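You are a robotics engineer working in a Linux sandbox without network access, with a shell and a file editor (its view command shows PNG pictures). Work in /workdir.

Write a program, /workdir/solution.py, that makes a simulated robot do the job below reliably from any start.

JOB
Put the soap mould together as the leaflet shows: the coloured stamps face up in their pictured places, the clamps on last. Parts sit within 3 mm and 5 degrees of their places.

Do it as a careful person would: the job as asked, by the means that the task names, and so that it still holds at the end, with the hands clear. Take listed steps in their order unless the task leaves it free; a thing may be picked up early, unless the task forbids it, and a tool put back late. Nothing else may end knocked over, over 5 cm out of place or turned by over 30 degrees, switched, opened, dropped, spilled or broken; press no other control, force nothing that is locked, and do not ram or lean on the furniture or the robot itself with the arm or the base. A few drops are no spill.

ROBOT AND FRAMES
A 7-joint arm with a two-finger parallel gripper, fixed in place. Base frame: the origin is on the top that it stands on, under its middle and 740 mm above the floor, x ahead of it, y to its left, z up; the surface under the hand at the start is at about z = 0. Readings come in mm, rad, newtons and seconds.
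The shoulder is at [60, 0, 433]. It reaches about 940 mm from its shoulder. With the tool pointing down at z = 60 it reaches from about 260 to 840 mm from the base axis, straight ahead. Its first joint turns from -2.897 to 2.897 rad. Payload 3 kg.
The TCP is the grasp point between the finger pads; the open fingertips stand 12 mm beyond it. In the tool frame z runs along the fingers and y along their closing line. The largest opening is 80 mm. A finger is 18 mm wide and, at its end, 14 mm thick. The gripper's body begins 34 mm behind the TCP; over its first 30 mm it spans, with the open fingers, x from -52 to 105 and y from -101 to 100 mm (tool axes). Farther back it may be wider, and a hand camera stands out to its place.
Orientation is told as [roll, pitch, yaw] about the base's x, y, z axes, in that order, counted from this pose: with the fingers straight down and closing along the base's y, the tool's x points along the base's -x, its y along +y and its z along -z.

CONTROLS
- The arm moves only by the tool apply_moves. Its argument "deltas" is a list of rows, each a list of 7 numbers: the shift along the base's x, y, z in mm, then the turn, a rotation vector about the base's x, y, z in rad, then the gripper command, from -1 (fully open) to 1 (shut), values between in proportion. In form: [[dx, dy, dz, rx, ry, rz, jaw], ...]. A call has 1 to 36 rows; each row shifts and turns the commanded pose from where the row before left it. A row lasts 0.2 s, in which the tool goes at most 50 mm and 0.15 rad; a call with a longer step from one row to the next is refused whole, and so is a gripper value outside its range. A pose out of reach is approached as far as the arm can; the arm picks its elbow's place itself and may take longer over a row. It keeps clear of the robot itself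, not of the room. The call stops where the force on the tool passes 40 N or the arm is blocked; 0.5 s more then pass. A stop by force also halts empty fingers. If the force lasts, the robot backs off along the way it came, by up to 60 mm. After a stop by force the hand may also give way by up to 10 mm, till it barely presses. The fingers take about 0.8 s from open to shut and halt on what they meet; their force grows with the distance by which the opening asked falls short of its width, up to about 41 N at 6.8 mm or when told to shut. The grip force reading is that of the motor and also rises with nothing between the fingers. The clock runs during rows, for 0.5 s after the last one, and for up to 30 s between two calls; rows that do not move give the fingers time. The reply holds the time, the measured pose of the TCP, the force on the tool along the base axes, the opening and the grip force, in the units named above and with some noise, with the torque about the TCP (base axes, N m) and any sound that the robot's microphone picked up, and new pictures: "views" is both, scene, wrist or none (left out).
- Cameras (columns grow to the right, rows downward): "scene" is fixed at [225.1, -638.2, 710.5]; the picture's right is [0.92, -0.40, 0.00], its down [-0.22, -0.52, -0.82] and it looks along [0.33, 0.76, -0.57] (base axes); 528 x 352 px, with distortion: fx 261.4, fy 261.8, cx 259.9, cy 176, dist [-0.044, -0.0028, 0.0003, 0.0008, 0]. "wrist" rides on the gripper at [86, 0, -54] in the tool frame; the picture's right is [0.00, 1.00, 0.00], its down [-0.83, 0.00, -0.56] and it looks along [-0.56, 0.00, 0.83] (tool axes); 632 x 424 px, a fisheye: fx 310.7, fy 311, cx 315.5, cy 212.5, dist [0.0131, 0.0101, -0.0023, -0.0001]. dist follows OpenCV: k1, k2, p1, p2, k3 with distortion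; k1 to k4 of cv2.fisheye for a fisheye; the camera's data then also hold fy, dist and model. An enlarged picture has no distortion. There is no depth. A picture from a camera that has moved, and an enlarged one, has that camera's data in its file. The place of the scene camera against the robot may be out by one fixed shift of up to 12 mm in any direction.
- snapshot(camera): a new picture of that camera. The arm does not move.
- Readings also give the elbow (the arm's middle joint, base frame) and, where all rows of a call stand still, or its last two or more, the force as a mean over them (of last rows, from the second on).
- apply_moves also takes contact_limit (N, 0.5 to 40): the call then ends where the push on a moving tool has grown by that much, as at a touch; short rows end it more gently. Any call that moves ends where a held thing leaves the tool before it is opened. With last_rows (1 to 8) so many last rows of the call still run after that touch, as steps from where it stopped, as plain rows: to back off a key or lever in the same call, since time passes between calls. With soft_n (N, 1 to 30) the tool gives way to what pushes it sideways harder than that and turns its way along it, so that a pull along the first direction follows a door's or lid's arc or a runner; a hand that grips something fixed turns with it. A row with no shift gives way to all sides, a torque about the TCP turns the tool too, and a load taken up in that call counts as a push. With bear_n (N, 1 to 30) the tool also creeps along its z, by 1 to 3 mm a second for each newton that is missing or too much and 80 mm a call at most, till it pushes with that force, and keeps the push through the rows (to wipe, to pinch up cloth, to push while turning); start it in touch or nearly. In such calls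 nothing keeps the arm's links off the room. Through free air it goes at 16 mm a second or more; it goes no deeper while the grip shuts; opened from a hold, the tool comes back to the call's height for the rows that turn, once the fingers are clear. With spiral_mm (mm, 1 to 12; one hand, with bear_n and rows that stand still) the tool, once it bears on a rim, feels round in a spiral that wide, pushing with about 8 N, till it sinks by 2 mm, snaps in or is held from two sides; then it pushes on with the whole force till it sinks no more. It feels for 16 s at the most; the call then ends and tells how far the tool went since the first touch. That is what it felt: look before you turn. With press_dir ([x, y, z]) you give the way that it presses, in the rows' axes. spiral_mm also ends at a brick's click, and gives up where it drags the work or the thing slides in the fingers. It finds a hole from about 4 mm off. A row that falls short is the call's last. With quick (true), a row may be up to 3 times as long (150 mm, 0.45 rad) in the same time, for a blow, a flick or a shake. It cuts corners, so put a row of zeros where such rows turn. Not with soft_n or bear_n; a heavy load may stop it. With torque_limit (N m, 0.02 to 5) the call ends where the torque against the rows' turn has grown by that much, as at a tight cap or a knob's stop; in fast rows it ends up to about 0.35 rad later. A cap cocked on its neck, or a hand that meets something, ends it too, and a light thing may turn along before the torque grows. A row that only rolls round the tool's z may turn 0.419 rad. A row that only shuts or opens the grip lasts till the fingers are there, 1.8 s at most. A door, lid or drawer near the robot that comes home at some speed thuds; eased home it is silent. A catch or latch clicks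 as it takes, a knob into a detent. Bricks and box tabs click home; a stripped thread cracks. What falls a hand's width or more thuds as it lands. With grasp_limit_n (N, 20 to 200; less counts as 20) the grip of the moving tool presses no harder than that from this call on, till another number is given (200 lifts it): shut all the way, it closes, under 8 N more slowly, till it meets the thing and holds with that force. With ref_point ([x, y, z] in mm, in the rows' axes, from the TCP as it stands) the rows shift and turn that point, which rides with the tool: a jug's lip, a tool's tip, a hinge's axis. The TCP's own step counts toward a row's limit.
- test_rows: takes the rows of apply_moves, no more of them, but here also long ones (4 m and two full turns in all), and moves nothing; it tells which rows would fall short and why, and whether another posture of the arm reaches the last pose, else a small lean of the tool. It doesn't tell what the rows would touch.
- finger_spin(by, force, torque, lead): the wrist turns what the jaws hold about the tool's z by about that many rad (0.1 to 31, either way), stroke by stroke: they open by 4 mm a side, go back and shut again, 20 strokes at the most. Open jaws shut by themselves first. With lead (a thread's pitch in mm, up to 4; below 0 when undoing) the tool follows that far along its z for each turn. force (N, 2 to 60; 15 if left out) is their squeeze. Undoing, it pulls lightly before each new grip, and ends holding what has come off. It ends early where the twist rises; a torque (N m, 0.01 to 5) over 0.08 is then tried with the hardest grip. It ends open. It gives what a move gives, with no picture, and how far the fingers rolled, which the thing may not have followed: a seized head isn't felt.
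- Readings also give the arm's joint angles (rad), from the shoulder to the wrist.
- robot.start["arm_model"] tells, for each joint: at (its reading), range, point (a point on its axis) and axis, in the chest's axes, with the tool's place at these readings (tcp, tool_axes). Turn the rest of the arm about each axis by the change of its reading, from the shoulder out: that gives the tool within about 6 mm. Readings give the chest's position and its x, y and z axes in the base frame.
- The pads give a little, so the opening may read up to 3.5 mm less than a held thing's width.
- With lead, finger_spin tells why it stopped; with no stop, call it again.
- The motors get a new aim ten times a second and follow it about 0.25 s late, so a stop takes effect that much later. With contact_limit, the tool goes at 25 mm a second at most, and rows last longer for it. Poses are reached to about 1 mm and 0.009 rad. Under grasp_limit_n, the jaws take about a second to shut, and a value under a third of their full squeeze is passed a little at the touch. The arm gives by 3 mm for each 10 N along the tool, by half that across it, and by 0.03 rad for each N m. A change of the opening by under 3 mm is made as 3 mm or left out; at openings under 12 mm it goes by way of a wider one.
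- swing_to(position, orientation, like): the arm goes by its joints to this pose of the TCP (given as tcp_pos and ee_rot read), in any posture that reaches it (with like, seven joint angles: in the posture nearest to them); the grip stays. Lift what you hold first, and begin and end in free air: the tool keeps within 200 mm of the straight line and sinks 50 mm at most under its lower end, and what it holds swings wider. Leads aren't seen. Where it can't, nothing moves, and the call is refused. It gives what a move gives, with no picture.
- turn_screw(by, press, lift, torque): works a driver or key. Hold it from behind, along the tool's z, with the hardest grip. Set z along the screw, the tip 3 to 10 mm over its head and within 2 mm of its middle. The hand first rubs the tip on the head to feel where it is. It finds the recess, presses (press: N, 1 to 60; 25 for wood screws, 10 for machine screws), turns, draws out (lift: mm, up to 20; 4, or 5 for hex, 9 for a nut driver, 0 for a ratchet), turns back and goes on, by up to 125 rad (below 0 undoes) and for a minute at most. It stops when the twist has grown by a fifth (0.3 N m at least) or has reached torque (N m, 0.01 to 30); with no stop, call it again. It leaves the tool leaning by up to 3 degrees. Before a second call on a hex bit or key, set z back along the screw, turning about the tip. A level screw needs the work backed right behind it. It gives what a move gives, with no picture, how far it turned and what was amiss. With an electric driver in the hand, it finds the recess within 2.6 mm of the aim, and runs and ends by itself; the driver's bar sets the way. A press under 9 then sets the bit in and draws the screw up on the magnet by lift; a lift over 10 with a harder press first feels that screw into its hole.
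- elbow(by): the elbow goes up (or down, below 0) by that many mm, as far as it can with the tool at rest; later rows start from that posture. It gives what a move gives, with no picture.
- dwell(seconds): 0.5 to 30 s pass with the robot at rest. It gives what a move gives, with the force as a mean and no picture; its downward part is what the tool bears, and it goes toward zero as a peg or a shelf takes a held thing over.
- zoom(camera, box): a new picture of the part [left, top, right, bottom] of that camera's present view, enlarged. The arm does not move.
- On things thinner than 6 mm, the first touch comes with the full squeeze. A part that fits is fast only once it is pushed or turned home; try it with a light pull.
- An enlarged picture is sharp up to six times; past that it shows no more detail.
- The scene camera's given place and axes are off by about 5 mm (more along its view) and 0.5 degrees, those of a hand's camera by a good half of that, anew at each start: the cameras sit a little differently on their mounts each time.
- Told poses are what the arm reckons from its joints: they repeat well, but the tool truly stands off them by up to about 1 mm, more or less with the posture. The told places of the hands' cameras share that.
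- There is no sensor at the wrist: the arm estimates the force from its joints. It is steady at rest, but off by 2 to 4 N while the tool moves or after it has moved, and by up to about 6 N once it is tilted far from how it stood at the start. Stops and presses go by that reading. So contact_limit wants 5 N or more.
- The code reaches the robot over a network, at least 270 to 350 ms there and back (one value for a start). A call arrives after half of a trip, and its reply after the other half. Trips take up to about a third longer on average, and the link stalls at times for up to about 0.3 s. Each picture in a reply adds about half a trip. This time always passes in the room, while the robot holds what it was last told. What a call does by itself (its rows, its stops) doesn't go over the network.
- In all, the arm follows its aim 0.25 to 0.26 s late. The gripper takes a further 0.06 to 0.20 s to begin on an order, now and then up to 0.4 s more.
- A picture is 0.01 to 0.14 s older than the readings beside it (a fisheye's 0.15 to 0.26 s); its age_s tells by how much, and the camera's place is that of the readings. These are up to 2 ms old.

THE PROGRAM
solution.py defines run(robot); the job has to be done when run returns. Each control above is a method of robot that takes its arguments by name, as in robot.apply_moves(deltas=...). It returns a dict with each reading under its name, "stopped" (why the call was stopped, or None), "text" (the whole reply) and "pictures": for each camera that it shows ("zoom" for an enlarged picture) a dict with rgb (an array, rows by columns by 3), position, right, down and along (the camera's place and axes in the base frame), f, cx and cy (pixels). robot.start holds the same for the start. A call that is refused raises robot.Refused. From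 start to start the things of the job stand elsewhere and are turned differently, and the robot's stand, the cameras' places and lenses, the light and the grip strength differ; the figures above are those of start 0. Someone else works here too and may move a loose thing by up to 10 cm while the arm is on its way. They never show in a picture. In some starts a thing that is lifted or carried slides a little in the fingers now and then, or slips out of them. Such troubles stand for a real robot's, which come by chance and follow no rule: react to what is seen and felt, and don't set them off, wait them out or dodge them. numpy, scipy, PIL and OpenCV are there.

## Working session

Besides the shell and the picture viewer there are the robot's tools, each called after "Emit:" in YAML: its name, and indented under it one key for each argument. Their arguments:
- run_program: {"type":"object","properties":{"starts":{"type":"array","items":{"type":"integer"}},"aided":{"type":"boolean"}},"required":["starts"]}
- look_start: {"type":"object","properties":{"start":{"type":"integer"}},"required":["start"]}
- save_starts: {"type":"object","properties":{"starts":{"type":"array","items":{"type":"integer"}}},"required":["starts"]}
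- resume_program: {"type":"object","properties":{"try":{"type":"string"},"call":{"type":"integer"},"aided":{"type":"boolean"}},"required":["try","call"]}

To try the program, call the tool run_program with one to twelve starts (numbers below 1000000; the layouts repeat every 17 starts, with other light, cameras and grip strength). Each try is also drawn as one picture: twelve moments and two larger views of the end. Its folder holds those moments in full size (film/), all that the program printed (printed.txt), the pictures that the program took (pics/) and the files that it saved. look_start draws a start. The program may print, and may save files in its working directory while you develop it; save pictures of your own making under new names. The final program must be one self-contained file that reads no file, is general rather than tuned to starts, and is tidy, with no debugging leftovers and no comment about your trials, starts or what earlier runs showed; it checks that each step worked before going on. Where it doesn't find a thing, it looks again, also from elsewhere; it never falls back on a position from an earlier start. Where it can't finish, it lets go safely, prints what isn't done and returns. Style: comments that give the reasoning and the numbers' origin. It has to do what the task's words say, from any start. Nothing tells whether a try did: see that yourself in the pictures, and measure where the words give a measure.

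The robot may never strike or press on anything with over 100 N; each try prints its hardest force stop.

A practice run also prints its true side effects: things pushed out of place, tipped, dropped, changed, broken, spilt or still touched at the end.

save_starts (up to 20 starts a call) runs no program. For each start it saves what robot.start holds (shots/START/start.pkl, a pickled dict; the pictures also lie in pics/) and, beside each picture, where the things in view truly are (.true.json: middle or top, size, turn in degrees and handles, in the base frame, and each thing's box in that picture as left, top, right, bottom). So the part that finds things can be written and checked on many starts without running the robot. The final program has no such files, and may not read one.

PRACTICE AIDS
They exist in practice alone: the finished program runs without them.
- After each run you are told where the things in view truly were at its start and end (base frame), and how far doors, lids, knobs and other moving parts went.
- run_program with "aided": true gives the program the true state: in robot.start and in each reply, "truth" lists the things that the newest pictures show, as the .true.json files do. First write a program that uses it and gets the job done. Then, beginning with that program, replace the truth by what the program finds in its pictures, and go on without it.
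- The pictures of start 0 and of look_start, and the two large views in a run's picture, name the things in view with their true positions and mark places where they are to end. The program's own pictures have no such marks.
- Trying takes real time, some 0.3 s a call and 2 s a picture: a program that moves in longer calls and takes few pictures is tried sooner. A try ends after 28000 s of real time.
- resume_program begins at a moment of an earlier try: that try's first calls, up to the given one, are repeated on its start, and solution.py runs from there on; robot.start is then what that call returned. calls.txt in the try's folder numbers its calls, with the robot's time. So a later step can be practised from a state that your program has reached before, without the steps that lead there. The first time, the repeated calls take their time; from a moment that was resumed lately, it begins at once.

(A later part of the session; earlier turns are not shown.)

```bash
cd /workdir && python3 final.py && python3 tmp/unused.py; sed -n 275,398p src/60_parts.py
```

```text
unused def __add__
unused def __len__
unused const _
142 12 2465
        across = abs(held.local[1, :3]) > .7

        def trial(shift, sink, pivot, reach):
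            thing = Thing(held.kind, self.arm.pose @ pose((shift, 0, sink), turn(1, pivot * DEG)) @ held.local, held.colour)
            unknown = Unknown(thing, 'local', np.r_[np.where(across, .7, reach * .6), np.where(across, reach / 100, .008)])
            probes = fit([thing], [view], [unknown], others, [r for r in (5, 2, 1) if r <= reach])
            return agreement(thing, probes), thing

        DUMP('held', self, view)
        score, best = trial(0, 0, 0, 2)
        LOG(f'  held {score:.2f}', TW(held.pose, best.pose))
        if doubt or score < .72:
            # Another hold has to be possible, and the further it is from the last, the better it has to explain the picture.
            for shift, sink, pivot in itertools.product((0, -7, 7, -15, 15), (0, 6), (0, -8, 8, -20, 20)):
                other, thing = trial(shift, sink, pivot, 5)
                change = twist_between(held.pose, thing.pose)
                other -= .03 + .007 * np.linalg.norm(change[:3]) + .2 * np.linalg.norm(change[3:])
                if other > score and lowest(thing.hull) > -3 and thing.boxes.gap(boxes_of(others), 0) > -3:
                    score, best = other, thing
            LOG(f'  held again {score:.2f}', TW(held.pose, best.pose))
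        held.pose = best.pose
        TRUE(self, held)
        return score

    def measure(self, holder, view, reaches):
        """Fits the base (or a rest) and all that is seated on it to one picture, and returns each one's agreement."""
        filled = [place for place in self.places if place.part and place.holder is holder]
        seated = [place.part for place in filled]
        unknowns = [Unknown(holder, 'local', [reaches[0] / 2, reaches[0] / 2, .7, .002, .002, reaches[0] / 400])]
        unknowns[0].prior = pose([*holder.pose[:2, 3], holder.shape.size[2] / 2], turn(2, yaw_of(holder.pose)))
        for place in filled:
            place.part.local = place.tried.seat
            unknowns.append(Unknown(place.part, 'local', [.3, .3, .15, .004, .001, .003]))
        probes = fit([holder] + seated, [view], unknowns, self.room.without(holder, *seated), reaches)
        SAVE(view, probes)
        return {thing: agreement(thing, probes) for thing in [holder] + seated}

    def locate(self, holder, view):
        """Whether the view shows the holder about where it was.  A poor fit may have taken a groove for an edge, and is tried from beside."""
        before, best = holder.pose, (.42, holder.pose)
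        for x, y in ((0, 0), (0, 6), (0, -6), (6, 0), (-6, 0)):
            holder.pose = nudged(before, [x, y, 0, 0, 0, 0])
            scores = [score for score in self.measure(holder, view, (6, 3, 1.5)).values() if score] or [0]
            best = max(best, ((scores[0] + np.mean(scores)) / 2, holder.pose), key=lambda trial: trial[0])
            if best[0] > .55:
                break
        holder.pose = best[1]
        LOG(f'  locate {best[0]:.2f}', x, y, TW(before, holder.pose))
        return best[1] is not before

    def find_base(self):
        room, base = self.room, self.base
        views = [self.look_at(apply(base.pose, base.shape.corners()), 380, twists) for twists in ((0, 180), (90, -90))]
        things = room.things
        room.things = [thing for thing in things if thing is not base and thing.carrier is not base]
        room.scan(views, base.pose[:3, 3], 300, FAMILIES[1:2])
        LOG('  found base', room.all('base') and TW(base.pose, room.all('base')[0].pose))
        base.pose = (room.all('base') + [base])[0].pose
        room.things = things
        for view in views:
            self.locate(base, view)

    @staticmethod
    def misfit(part, target):
        """How far the part's lower corners stand above, and beside, where they belong."""
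        meant = apply(target.pose, part.shape.corners())
        off = (apply(part.pose, part.shape.corners()) - meant)[meant[:, 2] < target.pose[2, 3]]
        return off[:, 2].max(), np.linalg.norm(off[:, :2], axis=1).max()

    # ------------------------------------------------------------ putting

    def way_to(self, target, slacks=(1.5, 0)):
        """The way by which the held part is brought to the target, to be let go higher by one of the slacks; or None."""
        obstacles = self.planner.obstacles(self.held)
        return next(filter(None, (self.planner.bring(self.held, self.grip, target, obstacles, slack) for slack in slacks)), None)

    def bring(self, target):
        """Carries the held part down to just over the target, checking both on the way."""
        part, slacks = self.held, (1.5, 0) if target.place or target.stroke else (5, 1.5, 0)
        way = self.way_to(target, slacks)
        if not way:
            raise Trouble(f'the {part.name} cannot be brought there in this grip')
        self.travel(way.poses[-1], way.joints)
        view = self.look()
        if self.measure_held(view) < .45 and target.place:
            raise Trouble(f'the {part.name} has shifted in the fingers')
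        self.grip = Grip(inverse(part.local), self.grip.width, self.grip.bite)
        if target.place and not self.locate(target.place.holder, view):
            self.find_base()
            raise Trouble(f'the {target.place.holder.name} is not where it was')
        way = self.way_to(target, slacks)
        if not way:
            raise Trouble(f'the {part.name} has slid too far in the fingers')
        self.descend(way)

    def lower(self, tool):
        """Goes down till the held part stands on the table, which it should do at this pose.

        If the fingertips would get there as soon, they stay 3 mm up and the part drops the rest.
        """
        tips = lowest(finger_boxes(self.arm.width).at(tool))
        if not self.arm.move(shifted(tool, [0, 0, 3 - tips * (tips < 2)]), step=2.5, contact_limit=TOUCH) and tips >= 2:
            self.feel_down(shifted(tool, [0, 0, -10]))
        self.check()

    def insert(self, target, sway, along, across):
        """One try at lowering the held part past the rims of its place.  Where it catches, it is lifted again."""
        part, place, arm = self.held, target.place, self.arm

        def tool(height, along=0, across=0):
            return shifted(nudged(target.pose, [along, across, 0, 0, 0, 0]) @ inverse(part.local), [0, 0, height])

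        def lies_under(height, doubt=False):
            view = self.look()
            self.measure_held(view, doubt)
            self.measure(place.holder, view, (3, 1.5, .9))
            above, beside = self.misfit(part, target)
            LOG(f'  try {sway, along, across} above {above:.1f}/{height:.1f} beside {beside:.1f}', TW(target.pose, part.pose), arm.reply['stopped'] and 'stop', arm.reply['ft_force'])
            return above < height and beside < 3

        self.settle_on(tool(place.rims[0] + HOVER))
        lies_under(np.inf, doubt=sway > TRIES[0][0])
        if np.linalg.norm(twist_between(self.grip.tool, inverse(part.local))[3:]) > 7 * DEG:
            raise Trouble(f'the {part.name} has turned in the fingers')
```

```bash
cd /workdir && cat src/40_plan.py
```

```text
# ---------------------------------------------------------------- planning grips and ways

TRAVEL_Z = 175.0               # a held part then passes well over the mould and the rests, which are under 80 mm high
FREE_AIR = 25.0                # mm all round the hand where a swing begins or ends
ROOM_TO_TAKE, ROOM_TO_LEAVE = 9.0, 2.5      # mm between each open finger and the part; seated stamps stand 20 mm apart
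# Where it is cramped, the hand makes do with less: (what that costs, mm round the hand, mm beside the part).
CLEARANCES = ((0, 5, ROOM_TO_TAKE), (1.5, 3, 6), (4, 1, 4))
EFFORT = 40                    # so many grips without a way out are tried before the hand makes do with less room
BLADE_GAP, BLADE_HEIGHT = 8.0, 3.0          # mm that a blade keeps from a thing while it slides in, and from the table


def hand_boxes(opening):
    return finger_boxes(opening) + HAND_BODY + CAMERA_BOX


def lowest(boxes):
    return (boxes.centre[:, 2] - (abs(boxes.axes[:, 2]) * boxes.half).sum(1)).min()


def highest(boxes):
    return (boxes.centre[:, 2] + (abs(boxes.axes[:, 2]) * boxes.half).sum(1)).max(initial=0)


class Grip:
    """The tool's pose in a part's frame, the width between the pads, how deep they reach, and how awkward it is."""

    def __init__(self, tool, width, bite, cost=0.0):
        self.tool, self.width, self.bite, self.cost = tool, width, bite, cost


@functools.lru_cache(None)
def grips_for(kind):
    """All grips, with their tool poses and costs.  The fingers come over any face, leaning about their closing line."""
    size, grips, axes = SHAPES[kind].size, [], np.eye(3)
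    for close, over in itertools.permutations(range(3), 2):
        if size[close] > FULL_OPENING - 2 * ROOM_TO_TAKE:
            continue
        along = 3 - close - over
        most = max(size[along] / 2 - 8, 0)
        offsets = [s * d for d in (0, 10, 20, 35, 55, 75, 100) if d <= most for s in ((1, -1) if d else (1,))]
        bites = [d for d in (3.2, 5, 6, 10, 14, 20) if d < size[over] and (d > 4 or size[over] < 5)]
        for face, side, lean, offset, bite in itertools.product(
                (1, -1), (1, -1), np.arange(-40, 41, 10) * DEG, offsets, bites):
            z, y = -face * axes[over], side * axes[close]
            x = np.cross(y, z)
            reach = 12 * math.cos(lean) + 9 * abs(math.sin(lean))        # from the TCP to the pad's deepest corner
            tool = pose(offset * axes[along] - (size[over] / 2 - bite + reach) * z - 6 * math.sin(lean) * x,
                        np.c_[x, y, z] @ turn(1, lean))
            # Its weight twists a part out of a grip that is off its middle, shallow or on a pad's corner.
            cost = (abs(offset) / (8 + .2 * most)) ** 1.3 + 12 / bite + (lean / (25 * DEG)) ** 2 + size[close] / 30
            # Only the near end shows how far along itself a plain plank sits in the fingers.
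            if kind not in ('stamp', 'side') and abs(apply(tool, CAMERA_BOX.centre[0])[0]) < size[0] / 2 + 17:
                cost += 3
            grips.append(Grip(tool, size[close], bite, cost))
    return grips, np.array([grip.tool for grip in grips]), np.array([grip.cost for grip in grips])


class Way:
    """Tool poses from a working pose out into free air, and the arm's posture at the last."""

    def __init__(self, poses, joints):
        self.poses, self.joints = poses, joints


class Target:
    """Where a part is to go: into a place, turned as one of its seats, or (without a place) on to the table.

    A plank that serves as a blade goes on from there by the level shifts of a stroke.
    """

    def __init__(self, seat, place=None, stroke=(), cost=0.0):
        self.seat, self.place, self.stroke, self.cost = seat, place, stroke, cost
        self.depth, self.drop = (place.rims[0], max(place.drop, 0)) if place else (0, 0)

    @property
    def pose(self):
        return self.place.holder.pose @ self.seat if self.place else self.seat


def targets_in(place):
    return [Target(seat, place) for seat in place.seats]


class Plan:
    def __init__(self, part, grip, opening, target, fetch, cost):
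        self.part, self.grip, self.opening, self.target, self.fetch, self.cost = part, grip, opening, target, fetch, cost


class Planner:
    def __init__(self, model, room, mount):
        self.model, self.room, self.mount = model, room, mount      # mount: the camera in the tool's frame

    def obstacles(self, *left_out):
        return boxes_of(self.room.without(*left_out)) + ROBOT + self.room.walls

    def arm_is_clear(self, joints):
        """Only the leaflet and the walls are tall enough to meet the arm."""
        return self.model.forearm(joints).gap(boxes_of(self.room.all('leaflet')) + self.room.walls, 11) > 10

    def can_swing_to(self, joints, lean):
        """The robot swings only to postures whose elbow leans little, and not as far round as its pole, 2.5 rad to the left."""
        return joints is not None and abs(joints[2]) < lean and joints[0] < 2.05 and self.arm_is_clear(joints)

    @staticmethod
    def fits(hand, tool, obstacles, margin):
        placed = hand.at(tool)
        return lowest(placed) > .6 and placed.gap(obstacles, margin + 1) > margin

    def way_out(self, tool, hand, load, rise, obstacles, margin):
        """Rises by at least `rise`, then goes on into free air at the travel height: upright if it can, else aslant."""
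        joints = self.model.solve(tool)
        if joints is None or not self.arm_is_clear(joints):
            return None
        body, bearing = hand + load, polar(tool[:3, 3])[1]
        # The load has to get over the other things, and the empty hand over the load as it stands.
        climb = np.array([0, 0, max(TRAVEL_Z - tool[2, 3], 125 - lowest(body.at(tool)), rise + 20,
                                    highest(load.at(tool)) + FREE_AIR - lowest(hand.at(tool)))])
        asides = [turn(2, bearing + angle * DEG) @ [length, 0, 0] for length in (70, 140) for angle in (0, 180, -50, 50, -100, 100)]
        for first, aside, level in ([(rise + 20, aside, 0) for aside in [np.zeros(3)] + asides[:2]]
                                    + [(rise, aside, level) for level in (0, .6) for aside in asides]):
            up = np.array([0, 0, min(first, climb[2] - 10)])
            poses = [tool] + [shifted(tool, offset) for offset in [up] + [up + level * aside] * (level > 0) + [climb + aside]]
            if body.at(poses[-1]).gap(obstacles, FREE_AIR + 1) < FREE_AIR:
                continue
            steps = [p for a, b in zip(poses, poses[1:]) for p in between(a, b, 20)]
            if not all(self.fits(hand, p, obstacles, margin) for p in steps):
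                continue
            if not all(load.at(p).gap(obstacles, 1) > .5 for p in steps if p[2, 3] - tool[2, 3] >= rise):
                continue
            posture = joints
            for step in steps[1::2] + poses[-1:]:
                posture = None if posture is None else self.model.solve(step, posture)
            plain = None if posture is None else self.model.solve(poses[-1])
            if self.can_swing_to(plain, .4):
                return Way(poses, plain)
        return None

    def bring(self, part, grip, target, obstacles, slack=None):
        """The way out from the target, along which the part is brought.

        A plan keeps room for a grip that comes out otherwise.  A grip that is had needs none, but may let go higher by a slack.
        """
        hand, high = hand_boxes(grip.width + 2 * ROOM_TO_LEAVE), target.drop + (slack or 0)
        tool = shifted(target.pose @ grip.tool, [0, 0, high])
        margin = .5 if target.place or slack is not None else 4 if target.stroke else 10
        stops = [shifted(tool, shift) for shift in target.stroke]
        steps = [step for a, b in zip([tool] + stops, stops) for step in between(a, b, 25)]
        if (not all(self.fits(hand, step, obstacles, margin) for step in stops + [tool] + steps)
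                or any(self.model.solve(stop) is None for stop in stops)):
            return None
        return self.way_out(tool, hand, part.shape.boxes.at(inverse(grip.tool)),
                            max(target.depth + 8 - high, grip.bite + 5), obstacles, margin)

    def plan(self, part, targets, refused=(), closing=None):
        """The handiest grip that takes the part from where it is to one of the targets, or None.

        If the fingers are round the part already, `closing` gives their closing line in its frame.
        """
        grips, tools, costs = grips_for(part.kind)
        obstacles, rise, ranked = self.obstacles(part), self.rise_for(part), []
        for n, target in enumerate(targets):
            ends = [frame @ tools for frame in (part.pose, target.pose)]
            # The tool points down more than sideways, and its fingers close about level.
            good = np.all([(end[:, 2, 2] < -.3) & (abs(end[:, 2, 1]) < .5) for end in ends], 0)
            good &= closing is None or tools[:, :3, 1] @ closing > .9
            total = costs + target.cost + sum(self._strain(end) for end in ends)
            for grip in refused:        # grips like one that has failed come last
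                total += 4 * (abs(tools - grip.tool) < [.2, .2, .2, 12]).all((1, 2))
            ranked += [(total[k], k, n) for k in np.flatnonzero(good)]
        ranked.sort()
        hopeless = set()
        for loss, margin, beside in CLEARANCES:
            fetches, tried = {}, 0
            for cost, k, n in ranked:
                grip, target = grips[k], targets[n]
                if (k, n) in hopeless or fetches.get(k, True) is None:
                    continue
                hand, tool = hand_boxes(grip.width + 2 * beside), part.pose @ grip.tool
                if (not self.fits(hand, tool, obstacles, margin) or self.model.solve(tool) is None
                        or part.shape.hull.at(inverse(grip.tool)).gap(HAND_BODY + CAMERA_BOX, 6) < 5):
                    fetches[k] = None
                elif not self.bring(part, grip, target, obstacles):
                    hopeless.add((k, n))
                else:
                    fetches[k] = self.way_out(tool, hand, part.shape.boxes.at(inverse(grip.tool)),
                                              max(rise, grip.bite + 5), obstacles, margin)
                    if fetches[k]:
                        return Plan(part, grip, grip.width + 2 * beside, target, fetches[k], cost + loss)
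                    tried += 1
                    if tried > EFFORT:
                        break
        return None

    def slides(self, thing, lengths, step):
        """The level shifts, of these lengths and `step` apart from the thing's own axes, by which it can slide without meeting anything."""
        obstacles = self.obstacles(thing)
        least = min(thing.hull.gap(obstacles, 9), 8) - .5
        for bearing in yaw_of(thing.pose) + np.arange(0, 360, step) * DEG:
            for length in range(5, max(lengths) + 1, 5):
                shift = turn(2, bearing) @ [length, 0, 0]
                moved = thing.hull.at(pose(shift))
                # It may brush along what it lies beside at up to 2 degrees.
                if moved.gap(obstacles, 9) < least - length / 30 or inside(self.room.outline, moved.centre[0]) < 60:
                    break
                if length in lengths:
                    yield shift

    def strokes(self, blade, thing, shifts):
        """Targets from which a plank on its edge can slide in behind the thing, and push it by one of the (cost, shift)."""
        obstacles, hull, size, targets = self.obstacles(blade, thing), blade.shape.hull, blade.shape.size, []
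        upright = turn(0, math.pi * (blade.pose[2, 2] < 0))
        for (cost, shift), side, share in itertools.product(shifts, (1, -1), (0, .4, .8, 1)):
            ahead = unit(shift)
            along = side * np.cross(ahead, [0, 0, 1])
            behind = (thing.shape.corners() @ thing.pose[:3, :3].T @ ahead).max() + size[1] / 2 + BLADE_GAP
            # The thing stays 20 mm from the blade's tip, so that it does not roll off round it.
            middle = thing.pose[:3, 3] - behind * ahead + share * (size[0] / 2 - 20) * along
            start = pose([*middle[:2], size[2] / 2 + BLADE_HEIGHT], turn(2, math.atan2(along[1], along[0])) @ upright)
            entries = (shifted(start, out * along) for out in range(0, 260, 10))
            entry = next((entry for entry in entries if hull.at(entry).gap(UNDER_PLATE) > 8), None)
            end = shifted(start, shift + BLADE_GAP * ahead)
            if entry is not None and all(hull.at(step).gap(obstacles, 6) > 5
                                         for step in [entry] + between(entry, start, 60) + between(start, end, 15)):
                stroke = [stop[:3, 3] - entry[:3, 3] for stop in (start, end)]
                targets += [Target(entry @ pose(rotation=half), stroke=stroke, cost=cost + share) for half in HALF_TURNS[::3]]
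        return targets

    def shove(self, thing, shifts):
        """The handiest way in for the shut fingers to push the thing by one of the (cost, shift), and their pose at the end; or None.

        The fingertips go just over the table, or else over what the thing leans on.
        """
        obstacles, hand, trials = self.obstacles(thing), hand_boxes(0), []
        for (cost, shift), twist, pitch, roll, tips in itertools.product(
                shifts, range(0, 360, 30), range(-30, 31, 15), (0, 15, -15), (1.5, max(1.5, highest(thing.hull) - 6))):
            tool = tool_pose(thing.pose[:3, 3], math.atan2(shift[1], shift[0]) + twist * DEG, pitch * DEG)
            tool = nudged(tool, [0, 0, 0, roll * DEG, 0, 0])
            tool[2, 3] += tips - lowest(hand.at(tool))
            # A finger's corner would turn the thing more than a face does.
            trials.append((cost + self._strain(tool[None])[0] + tips / 10 + (twist % 90 > 0), tool, shift))
        for _, tool, shift in sorted(trials, key=lambda trial: trial[0]):
            ahead = unit(shift)
            starts = (shifted(tool, -back * ahead) for back in itertools.count(0, 3))
            start = next(start for start in starts if hand.at(start).gap(thing.hull) > BLADE_GAP)
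            end = shifted(start, shift + BLADE_GAP * ahead)
            steps = [start] + between(start, end, 15)
            if (all(self.fits(hand, step, obstacles, 2) for step in steps) and self.model.solve(end) is not None
                    and any(hand.at(step).gap(thing.hull, 0) < -2 for step in steps)):
                way = self.way_out(start, hand, Boxes(), highest(thing.hull) + 5, obstacles + thing.hull, 2)
                if way:
                    return way, end
        return None

    def openness(self, thing, shift):
        """How much room the hand would have round the thing: it wants 70 mm from the robot's plate and 30 from the rest.

        Beyond 620 mm from the robot it can hardly lean any more.
        """
        moved = thing.hull.at(pose(shift))
        return (moved.gap(UNDER_PLATE, 70) + moved.gap(boxes_of(self.room.without(thing)), 30)
                - max(0, polar(moved.centre[0])[0] - 620) / 4)

    def free_spots(self, part, rotations, shun=SHOULDER):
        """Targets on the emptiest handy patch of the table, away from a point to shun, for the part turned in these ways."""
        obstacles = self.obstacles(part) + self.room.doubtful()
        # What stands on end needs room to fall.
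        need = max(part.shape.size[0] * (1 + abs(rotations[0][2, 0])) / 2 + 30, 125)

        def worth(spot):
            gap = min(Boxes([*spot[:2], 40], np.eye(3), [1, 1, 60]).gap(obstacles, need), inside(self.room.outline, spot),
                      np.linalg.norm(spot[:2] - shun[:2]) - 200)
            return gap - abs(polar(spot)[0] - 480) / 20 - np.linalg.norm(spot[:2] - part.pose[:2, 3]) / 100

        spot = max((from_polar(radius, bearing * DEG, 0) for radius in range(330, 700, 45) for bearing in range(-110, 111, 5)),
                   key=worth)
        return [Target(pose(spot + [0, 0, abs(rotation[2]) @ part.shape.size / 2],
                            turn(2, polar(spot)[1] + quarter * math.pi / 2) @ rotation))
                for rotation in rotations for quarter in range(4)]

    def resting_places(self, part, rotations):
        """Targets where the part stays as it is put.  A divider on its edge does so only in a slot."""
        size = part.shape.size
        if size[1] > THIN or abs(rotations[0][2, 1]) > .5:
            return self.free_spots(part, rotations)
        seats = [(rest, pose((0, y, SLOT_FLOOR - 10 + abs(rotation[2]) @ size / 2), half @ rotation))
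                 for rest in self.room.things for y, thickness in SLOTS.get(rest.kind, ()) if thickness == size[1]
                 for rotation in rotations for half in HALF_TURNS[::3]]
        return [Target(seat, Place(rest, part.kind, [seat], rims=((SLOT_DEPTH,), .5))) for rest, seat in seats]

    def vantage(self, points, height, twists, aside):
        """A reachable tool pose and posture from which the camera sees the points from about so far up and aside."""
        middle = points.mean(0)
        radius, bearing = polar(middle)
        obstacles, screens = self.obstacles(), boxes_of(self.room.all('leaflet')) + ROBOT
        trials = []
        for (rank, twist), pitch, out, back, up in itertools.product(
                enumerate(twists), (25, 12, 38, 0, -15), (0, 60, -60, 120, -120, 200, -200), (0, 50, 100), (0, 60, 140)):
            tool = tool_pose((0, 0, 0), bearing + twist * DEG, pitch * DEG)
            eye = (from_polar(radius + out, bearing, middle[2] + height + up)
                   - turn(2, bearing + twist * DEG) @ [aside + back, 0, 0])
            tool[:3, 3] = eye - tool[:3, :3] @ self.mount[:3, 3]
            x, y, z = apply(inverse(tool @ self.mount), points).T
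            # The picture reaches 39 degrees up; from 15 degrees down the fingers are in it.
            seen = (abs(np.arctan2(x, z)) < 50 * DEG) & (abs(np.arctan2(y, z) + 10 * DEG) < 26 * DEG)
            cost = math.hypot(out, aside + back, height + up) / 40 + 12 * (1 - seen.mean()) + .5 * rank + abs(pitch - 20) / 60
            trials.append((cost + self._strain(tool[None])[0] / 2, tool, eye))
        best = None
        for cost, tool, eye in sorted(trials, key=lambda trial: trial[0])[:400]:
            if best and cost > best[0]:
                break
            cost += 12 * screens.hide(eye, points).mean()
            body = hand_boxes(FULL_OPENING).at(tool)
            if (not best or cost < best[0]) and lowest(body) > 125 and body.gap(obstacles, 31) > 30:
                joints = self.model.solve(tool)
                if self.can_swing_to(joints, .5):
                    best = cost, tool, joints
        return best and best[1:]

    def swing_is_clear(self, start, end, body, obstacles, floor, margin):
        """Follows the straight way between two postures."""
        for part in np.linspace(0, 1, 3 + int(abs(end - start).max() / .08))[1:-1]:
            joints = start + part * (end - start)
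            placed = body.at(self.model.forward(joints)[0])
            if lowest(placed) < floor or placed.gap(obstacles, margin + 1) < margin or not self.arm_is_clear(joints):
                return False
        return True

    @staticmethod
    def _strain(tools):
        """What it costs the arm to hold the tool so.

        It likes its wrist 300 to 730 mm out, the last joint off its stops and the tool within 50 degrees of upright.
        """
        wrist = tools[:, :2, 3] - 250 * tools[:, :2, 2] - SHOULDER[:2]
        radius = np.linalg.norm(wrist, axis=1)
        twist = wrap(np.arctan2(-tools[:, 0, 1], tools[:, 1, 1]) - np.arctan2(wrist[:, 1], wrist[:, 0]) - 45 * DEG)
        return (np.maximum(0, 300 - radius) / 25 + np.maximum(0, radius - 730) / 15
                + np.maximum(0, abs(twist) - 145 * DEG) / (10 * DEG)
                + 3 * (1 + tools[:, 2, 2]) + 30 * np.maximum(0, tools[:, 2, 2] + .64) ** 2)

    def rise_for(self, part):
        """How far the part must go straight up to be clear of what it stands in or beside."""
        near = [thing for thing in self.room.without(part) if thing.kind != 'leaflet' and part.hull.gap(thing.hull, 9) < 4]
        return max([0] + [highest(thing.hull) - lowest(part.hull) for thing in near]) + 6
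```

```bash
cd /workdir && cat src/50_work.py; cat tmp/inj.py tmp/live.py; cat tmp/t14.py
```

```text
# ---------------------------------------------------------------- the hand and its eye

TOUCH = 9.0            # N: above the force reading's own wander, and too little to harm anything
PUSH = 20.0            # N: twice what the base weighs
SINK = .3              # mm a row while feeling for a touch
HOVER = 7.0            # mm between a held part and its seat's rim while both are measured
SURE = .45             # the least share of its edges that a part shows from close by


class Trouble(Exception):
    """A step did not work out; the part is tried afresh."""


class Hand:
    """Looks, travels and keeps track of what the fingers hold."""

    def __init__(self, robot):
        self.robot, self.arm = robot, Arm(robot)
        self.camera, self.room = Camera(), Room()
        mount = inverse(self.arm.pose) @ View(robot.start['pictures']['wrist'], self.camera).told
        self.planner = Planner(self.arm.model, self.room, mount)
        self.held, self.grip = None, None
        self.way = None                  # the way out, while the hand is down among the things
        self.clues = []                  # (kind, colour, where to look) for things that were lost from sight
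        self.held_at = None              # where the held part was last known to be in the fingers

    def _view(self, picture):
        # The fingers are drawn a little large, but not towards each other, where a held part's edges are.
        return View(picture, self.camera, (finger_boxes(self.arm.width + 7).grown(2) + HAND_BODY).at(self.arm.pose))

    def look(self):
        return self._view(NOTE(self.robot.snapshot(camera='wrist'))['pictures']['wrist'])

    def enlarge(self, view, points):
        """An enlarged picture of the part of the view that holds these points, by six times at most."""
        height, width = view.rgb.shape[:2]
        pixels = view.project(points)
        half = np.clip(np.ptp(pixels, axis=0).max() / 2 + 14, width / 12, height / 2 - 1)
        middle = np.clip((pixels.min(0) + pixels.max(0)) / 2, half, np.array([width, height]) - half)
        box = [int(value) for value in (*(middle - half), *(middle + half))]
        return self._view(self.robot.zoom(camera='wrist', box=box)['pictures']['zoom'])

    def look_at(self, points, height, twists=(0, 180, 90, -90), aside=0):
        vantage = self.planner.vantage(points, height, twists, aside)
        if not vantage:
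            raise Trouble('no place to look from')
        self.travel(*vantage)
        return self.look()

    def body(self):
        hand = hand_boxes(self.arm.width)
        return hand + self.held.shape.hull.at(self.held.local) if self.held else hand

    def travel(self, target, joints):
        """Swings to a pose in free air: directly, or else by way of higher ones."""
        arm = self.arm

        def aloft(tool):
            radius, bearing = polar(tool[:3, 3])
            high = pose(from_polar(np.clip(radius, 400, 600), bearing, 420), tool[:3, :3])
            return high, arm.model.solve(high)

        self.withdraw()
        obstacles = self.planner.obstacles(self.held)
        # The robot refuses a long swing out of a cramped or flipped posture, but takes it in short parts.
        # Those keep to the way that was checked, so they need less room.
        for stride, floor, margin in ((7, 95, 12), (.5, 95, 12), (.5, 20, 5)):
            here, there = aloft(arm.pose), aloft(target)
            halfway = aloft(arm.model.forward((arm.joints + joints) / 2)[0])
            for via in ([], [halfway], [there], [here], [here, halfway, there]):
                stops = via + [(target, joints)]
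                postures = [arm.joints] + [posture for _, posture in stops]
                if all(posture is not None for posture in postures) and all(
                        self.planner.swing_is_clear(a, b, self.body(), obstacles, floor, margin) for a, b in zip(postures, postures[1:])):
                    with contextlib.suppress(self.robot.Refused):
                        for stop in stops:
                            self.check(arm.swing(*stop, stride))
                        return
                    LOG('  refused', stride, arm.joints, stop[1], arm.pose[:3, 3], stop[0][:3, 3])
            up = shifted(arm.aim, [0, 0, max(0, 300 - arm.aim[2, 3])])
            out = pose([*aloft(up)[0][:2, 3], up[2, 3]], up[:3, :3])
            for path in ([up, out], [out]):
                steps = [step for a, b in zip([arm.aim] + path, path) for step in between(a, b, 20)]
                if all(self.body().at(step).gap(obstacles, 6) > 5 for step in steps):
                    arm.move(*path)
                    self.check()
                    break
        raise Trouble('no clear way')

    def check(self, stopped=None):
        """Raises the trouble, if the last move was stopped or has lost what the fingers held."""
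        part, here = self.held, self.arm.pose[:3, 3]
        if part and self.arm.width < self.grip.width - min(4, self.grip.width / 2):
            self.held = None
            self.forget(part)
            if np.linalg.norm((here - self.held_at)[:2]) > 150:
                self.clues += [(part.kind, part.colour, spot) for spot in (self.held_at, (self.held_at + here) / 2)]
            self.arm.set_opening(self.grip.width + 2 * ROOM_TO_LEAVE)
            raise Trouble(f'the {part.name} slipped out')
        self.held_at = here
        if stopped:
            raise Trouble(stopped)

    def forget(self, part):
        self.clues.append((part.kind, part.colour, part.pose[:3, 3]))
        part.ride(None)
        self.room.things, self.room.forgotten = self.room.without(part), self.room.forgotten[-5:] + [part]

    def descend(self, way):
        """Comes down a way from free air to its last corner, ready to stop at anything unforeseen."""
        self.way = way
        stopped = self.arm.move(*way.poses[:0:-1], step=14, contact_limit=PUSH)
        if stopped:
            self.room.unseen += Boxes(self.arm.pose[:3, 3], np.eye(3), [30, 30, 100])
        self.check(stopped)

    def withdraw(self):
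        """Goes straight up from wherever the hand is, and on along the way out."""
        way, self.way = self.way, None
        if way:
            rise = way.poses[1][2, 3] - self.arm.aim[2, 3]
            if rise > 1:
                self.check(self.arm.move(shifted(self.arm.aim, [0, 0, rise]), step=9))
            self.check(self.arm.move(*[stop for stop in way.poses[2:] if stop[2, 3] > self.arm.aim[2, 3] - 8]))

    def settle_on(self, target):
        """The arm ignores turns under half a degree, so it comes to the pose from a wider turn and from above."""
        aside = pose(target[:3, 3] + [0, 0, 4], turn(2, 1.5 * DEG) @ target[:3, :3])
        self.check(self.arm.move(aside, aside, target, target, step=12))

    def feel_down(self, tool, sway=.65, lever=np.inf):
        """Sinks slowly to the pose, circling about it, till something bears.  Returns why it was stopped, or None.

        The arm ignores steps under 1 mm: only with a step sideways does it sink by less, and so touch softly.
        Wider circles, and turns that move the end of a lever as much, find a groove that is not quite where it was seen.
        """
        heights = np.arange(self.arm.aim[2, 3] - tool[2, 3], 0, -SINK)
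        angles = np.arange(len(heights)) * 2 * math.asin(min(.6 / sway, .9))
        circles = [pose(tool[:3, 3] + [sway * math.cos(angle), sway * math.sin(angle), height],
                        turn(2, sway / lever * math.sin(.6 * angle)) @ tool[:3, :3]) for angle, height in zip(angles, heights)]
        stopped = self.arm.follow(circles + [tool], contact_limit=TOUCH)
        self.check()
        return stopped
# practice only: drops held parts at random moments, the way real slips happen
class Dropper(Assembler):
    def __init__(self,robot):
        super().__init__(robot)
        self.dice=np.random.default_rng(int(robot.start['pictures']['wrist']['rgb'].sum())%100000); self.when=None; self.drops={}
    def pick(self,plan):
        super().pick(plan); k=plan.part.kind
        p={'stamp':.12,'side':.45,'end':.45,'long divider':.6,'short divider':.45,'clamp':.45}[k]
        self.when=self.dice.choice(['lift','lift','lift','lift','carry','carry','over']) if self.drops.get(k,0)<(2 if k=='stamp' else 1) and self.dice.random()<p else None
    def drop(self,tilt):
        arm=self.arm; self.when=None; k=self.held.kind; self.drops[k]=self.drops.get(k,0)+1; home=arm.aim
        if tilt: arm.move(home@pose(rotation=turn(1,self.dice.uniform(-tilt,tilt)*DEG)@turn(0,self.dice.uniform(-tilt,tilt)*DEG/2)))
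        LOG('  INJECT',self.held.name,self.held.pose[:3,3])
        arm.set_opening(self.grip.width+8); arm.set_opening(self.grip.width+8)
        arm.move(shifted(home,[0,0,0 if tilt else 30])); arm.set_opening(0); self.check()
    def withdraw(self):
        if self.held and self.way and self.when=='lift':
            w=self.way; self.check(self.arm.move(w.poses[1],step=9)); f=self.dice.random()
            self.check(self.arm.move(pose(w.poses[1][:3,3]*(1-f)+f*w.poses[2][:3,3],w.poses[1][:3,:3]))); self.drop(0)
        super().withdraw()
    def travel(self,target,joints):
        if self.held and self.when=='carry': self.withdraw(); self.drop(12 if self.held.kind!='stamp' else 35)
        super().travel(target,joints)
        if self.held and self.when=='over': self.drop(8 if self.held.kind!='stamp' else 30)
def run(robot):
    a=Dropper(robot)
    try: done=a.assemble()
    finally: a.release()
    print('OK' if done else 'Not done: '+', '.join(p.name for p in a.places if not p.part))
# live(robot,'RUN/dN') -> an Assembler in the dumped state, for resume_program jobs
def live(robot,path):
    s=pickle.load(open('/workdir/runs/'+path+'.pkl','rb')); robot.start={**s['start'],**robot.start}
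    a=Assembler(robot); a.camera.offset=s['offset']; a.camera.table=s['table']; a.room.outline=s['outline']; a.room.walls=Boxes(**s['walls'])
    T=a.room.things=[Thing(k,p,c) for k,c,p,_ in s['things']]
    if not a.room.all('base'):
        head,n=path.rsplit('/d',1)
        for e in range(int(n),0,-1):
            b=[t for t in pickle.load(open(f'/workdir/runs/{head}/d{e}.pkl','rb'))['things'] if t[0]=='base']
            if b: T.append(Thing('base',b[0][2])); break
    k=T.index(a.room.all('base')[0]); a.base.pose=T[k].pose; T[k]=a.base
    if s['places'][0]>=0 and astray(T[s['places'][0]],min(targets_in(a.places[0]),key=lambda t:astray(T[s['places'][0]],t)))>20: a.base.pose=a.base.pose@pose((0,2*MOULD_Y,0),turn(2,math.pi))
    for t,(_,_,_,c) in zip(T,s['things']):
        if c: t.ride(a.base if c=='base' else a.arm)
        if c=='arm': a.held=t; a.arm.opening=0; a.held_at=a.arm.pose[:3,3]
    for p,i in zip(a.places,s['places']): p.part=T[i] if i>=0 else None; p.tried=p.part and min(targets_in(p),key=lambda t:astray(p.part,t))
    if s['grip']: a.grip=Grip.__new__(Grip); vars(a.grip).update(s['grip'])
    if not a.held: a.arm.opening=a.arm.width
    if 'aim' in s: a.arm.aim=s['aim']; a.way=s['way'] and Way(**s['way'])
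    return a
def live_any(robot,paths):
    return live(robot,min(paths,key=lambda p:np.linalg.norm(pickle.load(open('/workdir/runs/'+p+'.pkl','rb'))['pose'][:3,3]-robot.start['tcp_pos'])))
def go_on(a):
    done=[k for k,st in enumerate(a.steps) if all(p.part for p in st)]
    ok=all(a.work_through(a.places[:a.places.index(st[-1])+1]) for st in a.steps[done[-1] if done else 0:])
    a.release(); print('done',ok,[p.name for p in a.places if not p.part])
exec(open('/workdir/tmp/dev.py').read())
a,vs=restore('runs/055_start1033/d141')
for t in a.room.things:
    if not t.carrier: print(t.name,t.pose[:3,3],round(np.degrees(yaw_of(t.pose))),t.pose[2,:3])
print(a.room.outline)
part=a.room.loose('clamp')[0]; place=[p for p in a.places if not p.part][0]; P=a.planner
up=a.leading_on(part,P.free_spots(part,UPRIGHT),targets_in(place)); print([(s.pose[:3,3],round(s.cost,1)) for s in up])
frame=part.pose
for s in P.resting_places(part,ON_END):
    p1=P.plan(part,[s]); part.pose=s.pose; p2=P.plan(part,up); part.pose=frame
    print(s.pose[:3,3],s.pose[:3,2],p1 and round(p1.cost,1),p2 and round(p2.cost,1))
```

```bash
cd /workdir && cat src/15_parts.py; cat tmp/ed.py
```

```text
# ---------------------------------------------------------------- the parts
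# Sizes were measured in enlarged pictures.  A part's x runs along its length,
# and its z is up when it sits in the mould.

THROUGH = (-999, 999)
THIN = 8.0                 # the dividers are thinner than this, all else is thicker
PLAY = 0.4                 # every groove is this much wider than its part, on each side
MOULD_Y = 3.5              # the mould's middle lies behind the base's, away from the label
COLUMN, ROW = 56.0, 38.0   # pockets stand at x = 0 and +-COLUMN, y = +-ROW
SIDE_Y, END_X, CLAMP_X = 80.0, 88.0, 109.0
POCKET_DEPTH, GROOVE_DEPTH = 3.0, 8.0
SIDE_NOTCH, CLAMP_NOTCH = 10.0, 12.0


def slot(middle, width):
    return middle - width / 2 - PLAY, middle + width / 2 + PLAY


def rectangle(x0, x1, y0, y1, z):
    corners = [(x0, y0, z), (x1, y0, z), (x1, y1, z), (x0, y1, z)]
    return list(zip(corners, corners[1:] + corners[:1]))


def rest_shape(kind, length):
    return Shape((100, length, 20), [THROUGH + slot(y, w) + (SLOT_FLOOR - 10, 99) for y, w in SLOTS[kind]], 0.8)


# The rests' slots run along x: (y, thickness of the part that fits).
SLOTS = {'long rest': ((-96, 12), (-48, 12), (0, 4), (48, 12), (96, 12)),
         'short rest': ((-63, 4), (-21, 4), (21, 12), (63, 12))}
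SLOT_FLOOR, SLOT_DEPTH = 6.0, 14.0
REST_OF = {'side': 'long rest', 'clamp': 'long rest', 'long divider': 'long rest', 'end': 'short rest', 'short divider': 'short rest'}
LABEL = (-50, 50, -104.5, -91.5)
SHAPES = {
    'base': Shape((280, 217, 24),
                  [slot(x, 36.4) + slot(MOULD_Y + y, 56.4) + (12 - POCKET_DEPTH, 99)
                   for x in (-COLUMN, 0, COLUMN) for y in (-ROW, ROW)]
                  + [slot(0, 254) + slot(MOULD_Y + y, 12) + (12 - GROOVE_DEPTH, 99) for y in (-SIDE_Y, SIDE_Y)],
                  0.0, rectangle(*LABEL, 12)),
    'stamp': Shape((56, 36, 11), (), 0.5),      # +x points to the top of its motif
    # The grooves of sides and ends are in the +y face, which looks into the mould.
    'side': Shape((254, 12, 54),
                  [slot(s * END_X, 12) + (1 - PLAY, 99) + THROUGH for s in (-1, 1)]
                  + [slot(s * COLUMN / 2, 4) + (2 - PLAY, 99) + THROUGH for s in (-1, 1)]
                  + [slot(s * CLAMP_X, 12) + THROUGH + (27 - SIDE_NOTCH, 99) for s in (-1, 1)], 0.8),
    'end': Shape((158, 12, 46), [slot(0, 4) + (2 - PLAY, 99) + THROUGH], 0.8),
    'long divider': Shape((172, 4, 46), [slot(s * COLUMN / 2, 4) + THROUGH + (-PLAY, 99) for s in (-1, 1)], 0.8),
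    'short divider': Shape((156, 4, 46), [slot(0, 4) + THROUGH + (-99, PLAY)], 0.8),
    'clamp': Shape((208, 12, 28), [slot(s * SIDE_Y, 12) + THROUGH + (-99, CLAMP_NOTCH - 14) for s in (-1, 1)], 0.8),
    'long rest': rest_shape('long rest', 228),
    'short rest': rest_shape('short rest', 162),
    'leaflet': Shape((420, 1, 303)),
}
# The leaflet's sheet against the middle of its foot line: it leans back by 31 degrees.
LEAFLET_LEAN = pose((0, 78, 131), turn(0, -31 * DEG))
# Its prop comes down 193 mm behind that line; the room between the two is drawn filled.
SHAPES['leaflet'].boxes += Boxes.spanning((-215, 215, 50, 200, 0, 75), (-215, 215, 120, 200, 0, 190)).at(inverse(LEAFLET_LEAN))
MATERIAL_OF = {'base': 'wood', 'side': 'wood', 'end': 'wood', 'clamp': 'dark', 'long divider': 'white',
               'short divider': 'white', 'long rest': 'rest', 'short rest': 'rest', 'leaflet': 'white'}


class Thing:
    """Something in the room whose pose is known or supposed.  It may ride on the base or the arm."""

    def __init__(self, kind, frame, colour=None, free=False):
        self.kind, self.colour = kind, colour
        self.free = free                         # whether it is not known to stand on the table or in a slot
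        self.carrier, self.local = None, frame
        self.shape = SHAPES[kind]
        self.material = colour or MATERIAL_OF[kind]
        self.score = 1.0                         # how well the pictures bear it out

    @property
    def pose(self):
        return self.local if self.carrier is None else self.carrier.pose @ self.local

    @pose.setter
    def pose(self, frame):
        self.local = frame if self.carrier is None else inverse(self.carrier.pose) @ frame

    def ride(self, carrier):
        frame, self.carrier = self.pose, carrier
        self.pose = frame

    @property
    def name(self):
        return f'{self.colour} {self.kind}' if self.colour else self.kind

    @property
    def boxes(self):
        return self.shape.boxes.at(self.pose)

    @property
    def hull(self):
        return self.shape.hull.at(self.pose)


def boxes_of(things):
    return sum((thing.boxes for thing in things), Boxes())


# For each kind: the heights over its seat at which it passes a rim, and the height at which it is let go to slide home.
# A side sticks once it is tipped by 6 degrees.  An end or divider would tip it so if it were held 1 mm off
# under 3 mm up, or if it fell askew from over 8 mm.  Under 5 mm the fingers round a clamp would meet the mould's end.
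RIMS = {'stamp': ((POCKET_DEPTH,), -.5), 'side': ((GROOVE_DEPTH,), .5), 'end': ((46,), 6), 'long divider': ((46,), 6),
        'short divider': ((46, 23), 6), 'clamp': ((SIDE_NOTCH + CLAMP_NOTCH, CLAMP_NOTCH), 5)}
WAYS_UP = (turn(1, -math.pi / 2), turn(0, math.pi / 2), np.eye(3))      # these bring a part's x, y or z upward
# Three motifs have a top: it is raised at these points (x, +-y) and flat at those opposite.
# The rose, the daisy and the waves look the same either way round.
MOTIF_MARKS = {'yellow': ((-7, 9), (-9, 8), (-11, 7.5)),        # the pear's belly
               'green': ((19, 2), (20, 2), (21, 1.8)),          # the sprig's top leaf
               'purple': ((12, 4), (15.5, 4), (19, 4))}         # the lavender's upper blossoms


class Place:
    """Where a part fits into a holder, with the seats (in the holder's frame) that it may take there."""

    def __init__(self, holder, kind, seats, colour=None, rims=None):
        self.holder, self.kind, self.seats, self.colour = holder, kind, seats, colour
        self.rims, self.drop = rims or RIMS[kind]
        self.name = f'{colour} {kind}' if colour else kind
        self.part = None
        self.eased = False                       # whether a part was set down for it, to get a better grip
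        self.tried = None                        # the target at which a part is, or may be
        self.nudges = 0                          # how often a part was righted here


def leaflet_steps(base):
    """The places in the leaflet's order, step by step.  Seen from the label, +x is right and +y is back."""
    def place(kind, x, y, bottom, yaws, colour=None):
        seats = [pose((x, MOULD_Y + y, 12 + bottom + SHAPES[kind].size[2] / 2), turn(2, yaw * DEG)) for yaw in yaws]
        if kind == 'end':                        # its groove runs right through, so either edge may be up
            seats.append(seats[0] @ pose(rotation=turn(1, math.pi)))
        return Place(base, kind, seats, colour)

    stamps = [[place('stamp', x, y, -POCKET_DEPTH, [90] if colour in MOTIF_MARKS else [90, -90], colour)
               for x, colour in zip((-COLUMN, 0, COLUMN), colours)]
              for y, colours in ((ROW, ('pink', 'orange', 'yellow')), (-ROW, ('green', 'purple', 'blue')))]
    return stamps + [
        [place('side', 0, s * SIDE_Y, -GROOVE_DEPTH, [90 + s * 90]) for s in (1, -1)],
        [place('end', s * END_X, 0, 0, [s * 90]) for s in (-1, 1)],
        [place('long divider', 0, 0, 0, [0, 180])],
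        [place('short divider', s * COLUMN / 2, 0, 0, [90, -90]) for s in (-1, 1)],
        [place('clamp', s * CLAMP_X, 0, 46 - SIDE_NOTCH - CLAMP_NOTCH, [90, -90]) for s in (-1, 1)]]


# ---------------------------------------------------------------- the hand
# Outline in the tool frame (z along the fingers), from the data sheet and
# from enlarged scene pictures of the hand.

CAMERA_BOX = Boxes([93, 0, -66], turn(1, -34.2 * DEG), [14.5, 15, 14.5])
HAND_BODY = (Boxes.spanning((-21, 21, -101, 101, -48, -34), (-32, 32, -104, 104, -128, -48),
                            (-55, -29, -19, 19, -86, -46), (-46, 46, -94, 46, -200, -113), (-45, 45, -45, 45, -295, -200))
             + Boxes([56, 0, -83], turn(1, -23 * DEG), [28, 8, 7]))


def finger_boxes(opening):
    """Pads (18 x 15 mm) and the outward cranks above them."""
    y = opening / 2
    return Boxes.spanning(*[(-x, x, s * (y + y0), s * (y + y1), z0, z1) for s in (-1, 1)
                            for x, y0, y1, z0, z1 in ((9, 0, 15, -7, 12), (9.5, 6, 21, -16, -7),
                                                      (10.5, 10, 27, -34, -16))])


def column(x, radius, bottom, top):
    """Six crossed boxes make a round column on the x axis."""
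    return Boxes([[x, 0, (bottom + top) / 2]] * 6, [turn(2, k * 30 * DEG) for k in range(6)],
                 [[radius, radius * math.tan(15 * DEG), (top - bottom) / 2]] * 6)


PLATE = (-200, 146, -130, 215)             # it carries the robot, and overhangs the table from 64 mm up
UNDER_PLATE = Boxes.spanning(PLATE + THROUGH)
# The plate with its pole and its pedestal, and the robot's foot, as wide as the arm keeps off it.
ROBOT = (Boxes.spanning(PLATE + (64, 100), (-195, -135, 142, 202, 100, 1000))
         + column(0, 110, -20, 64) + column(60, 91, 100, 440))

def sub(path,a,b):
    path='/workdir/src/'+path; s=open(path).read(); assert s.count(a)>=1,(path,a[:60]); open(path,'w').write(s.replace(a,b))
def between(path,a,b,new):
    "replaces from the start of a up to (not including) b; b=None means to the end"
    path='/workdir/src/'+path; s=open(path).read(); i=s.index(a); j=len(s) if b is None else s.index(b,i+1); open(path,'w').write(s[:i]+new+s[j:])
```

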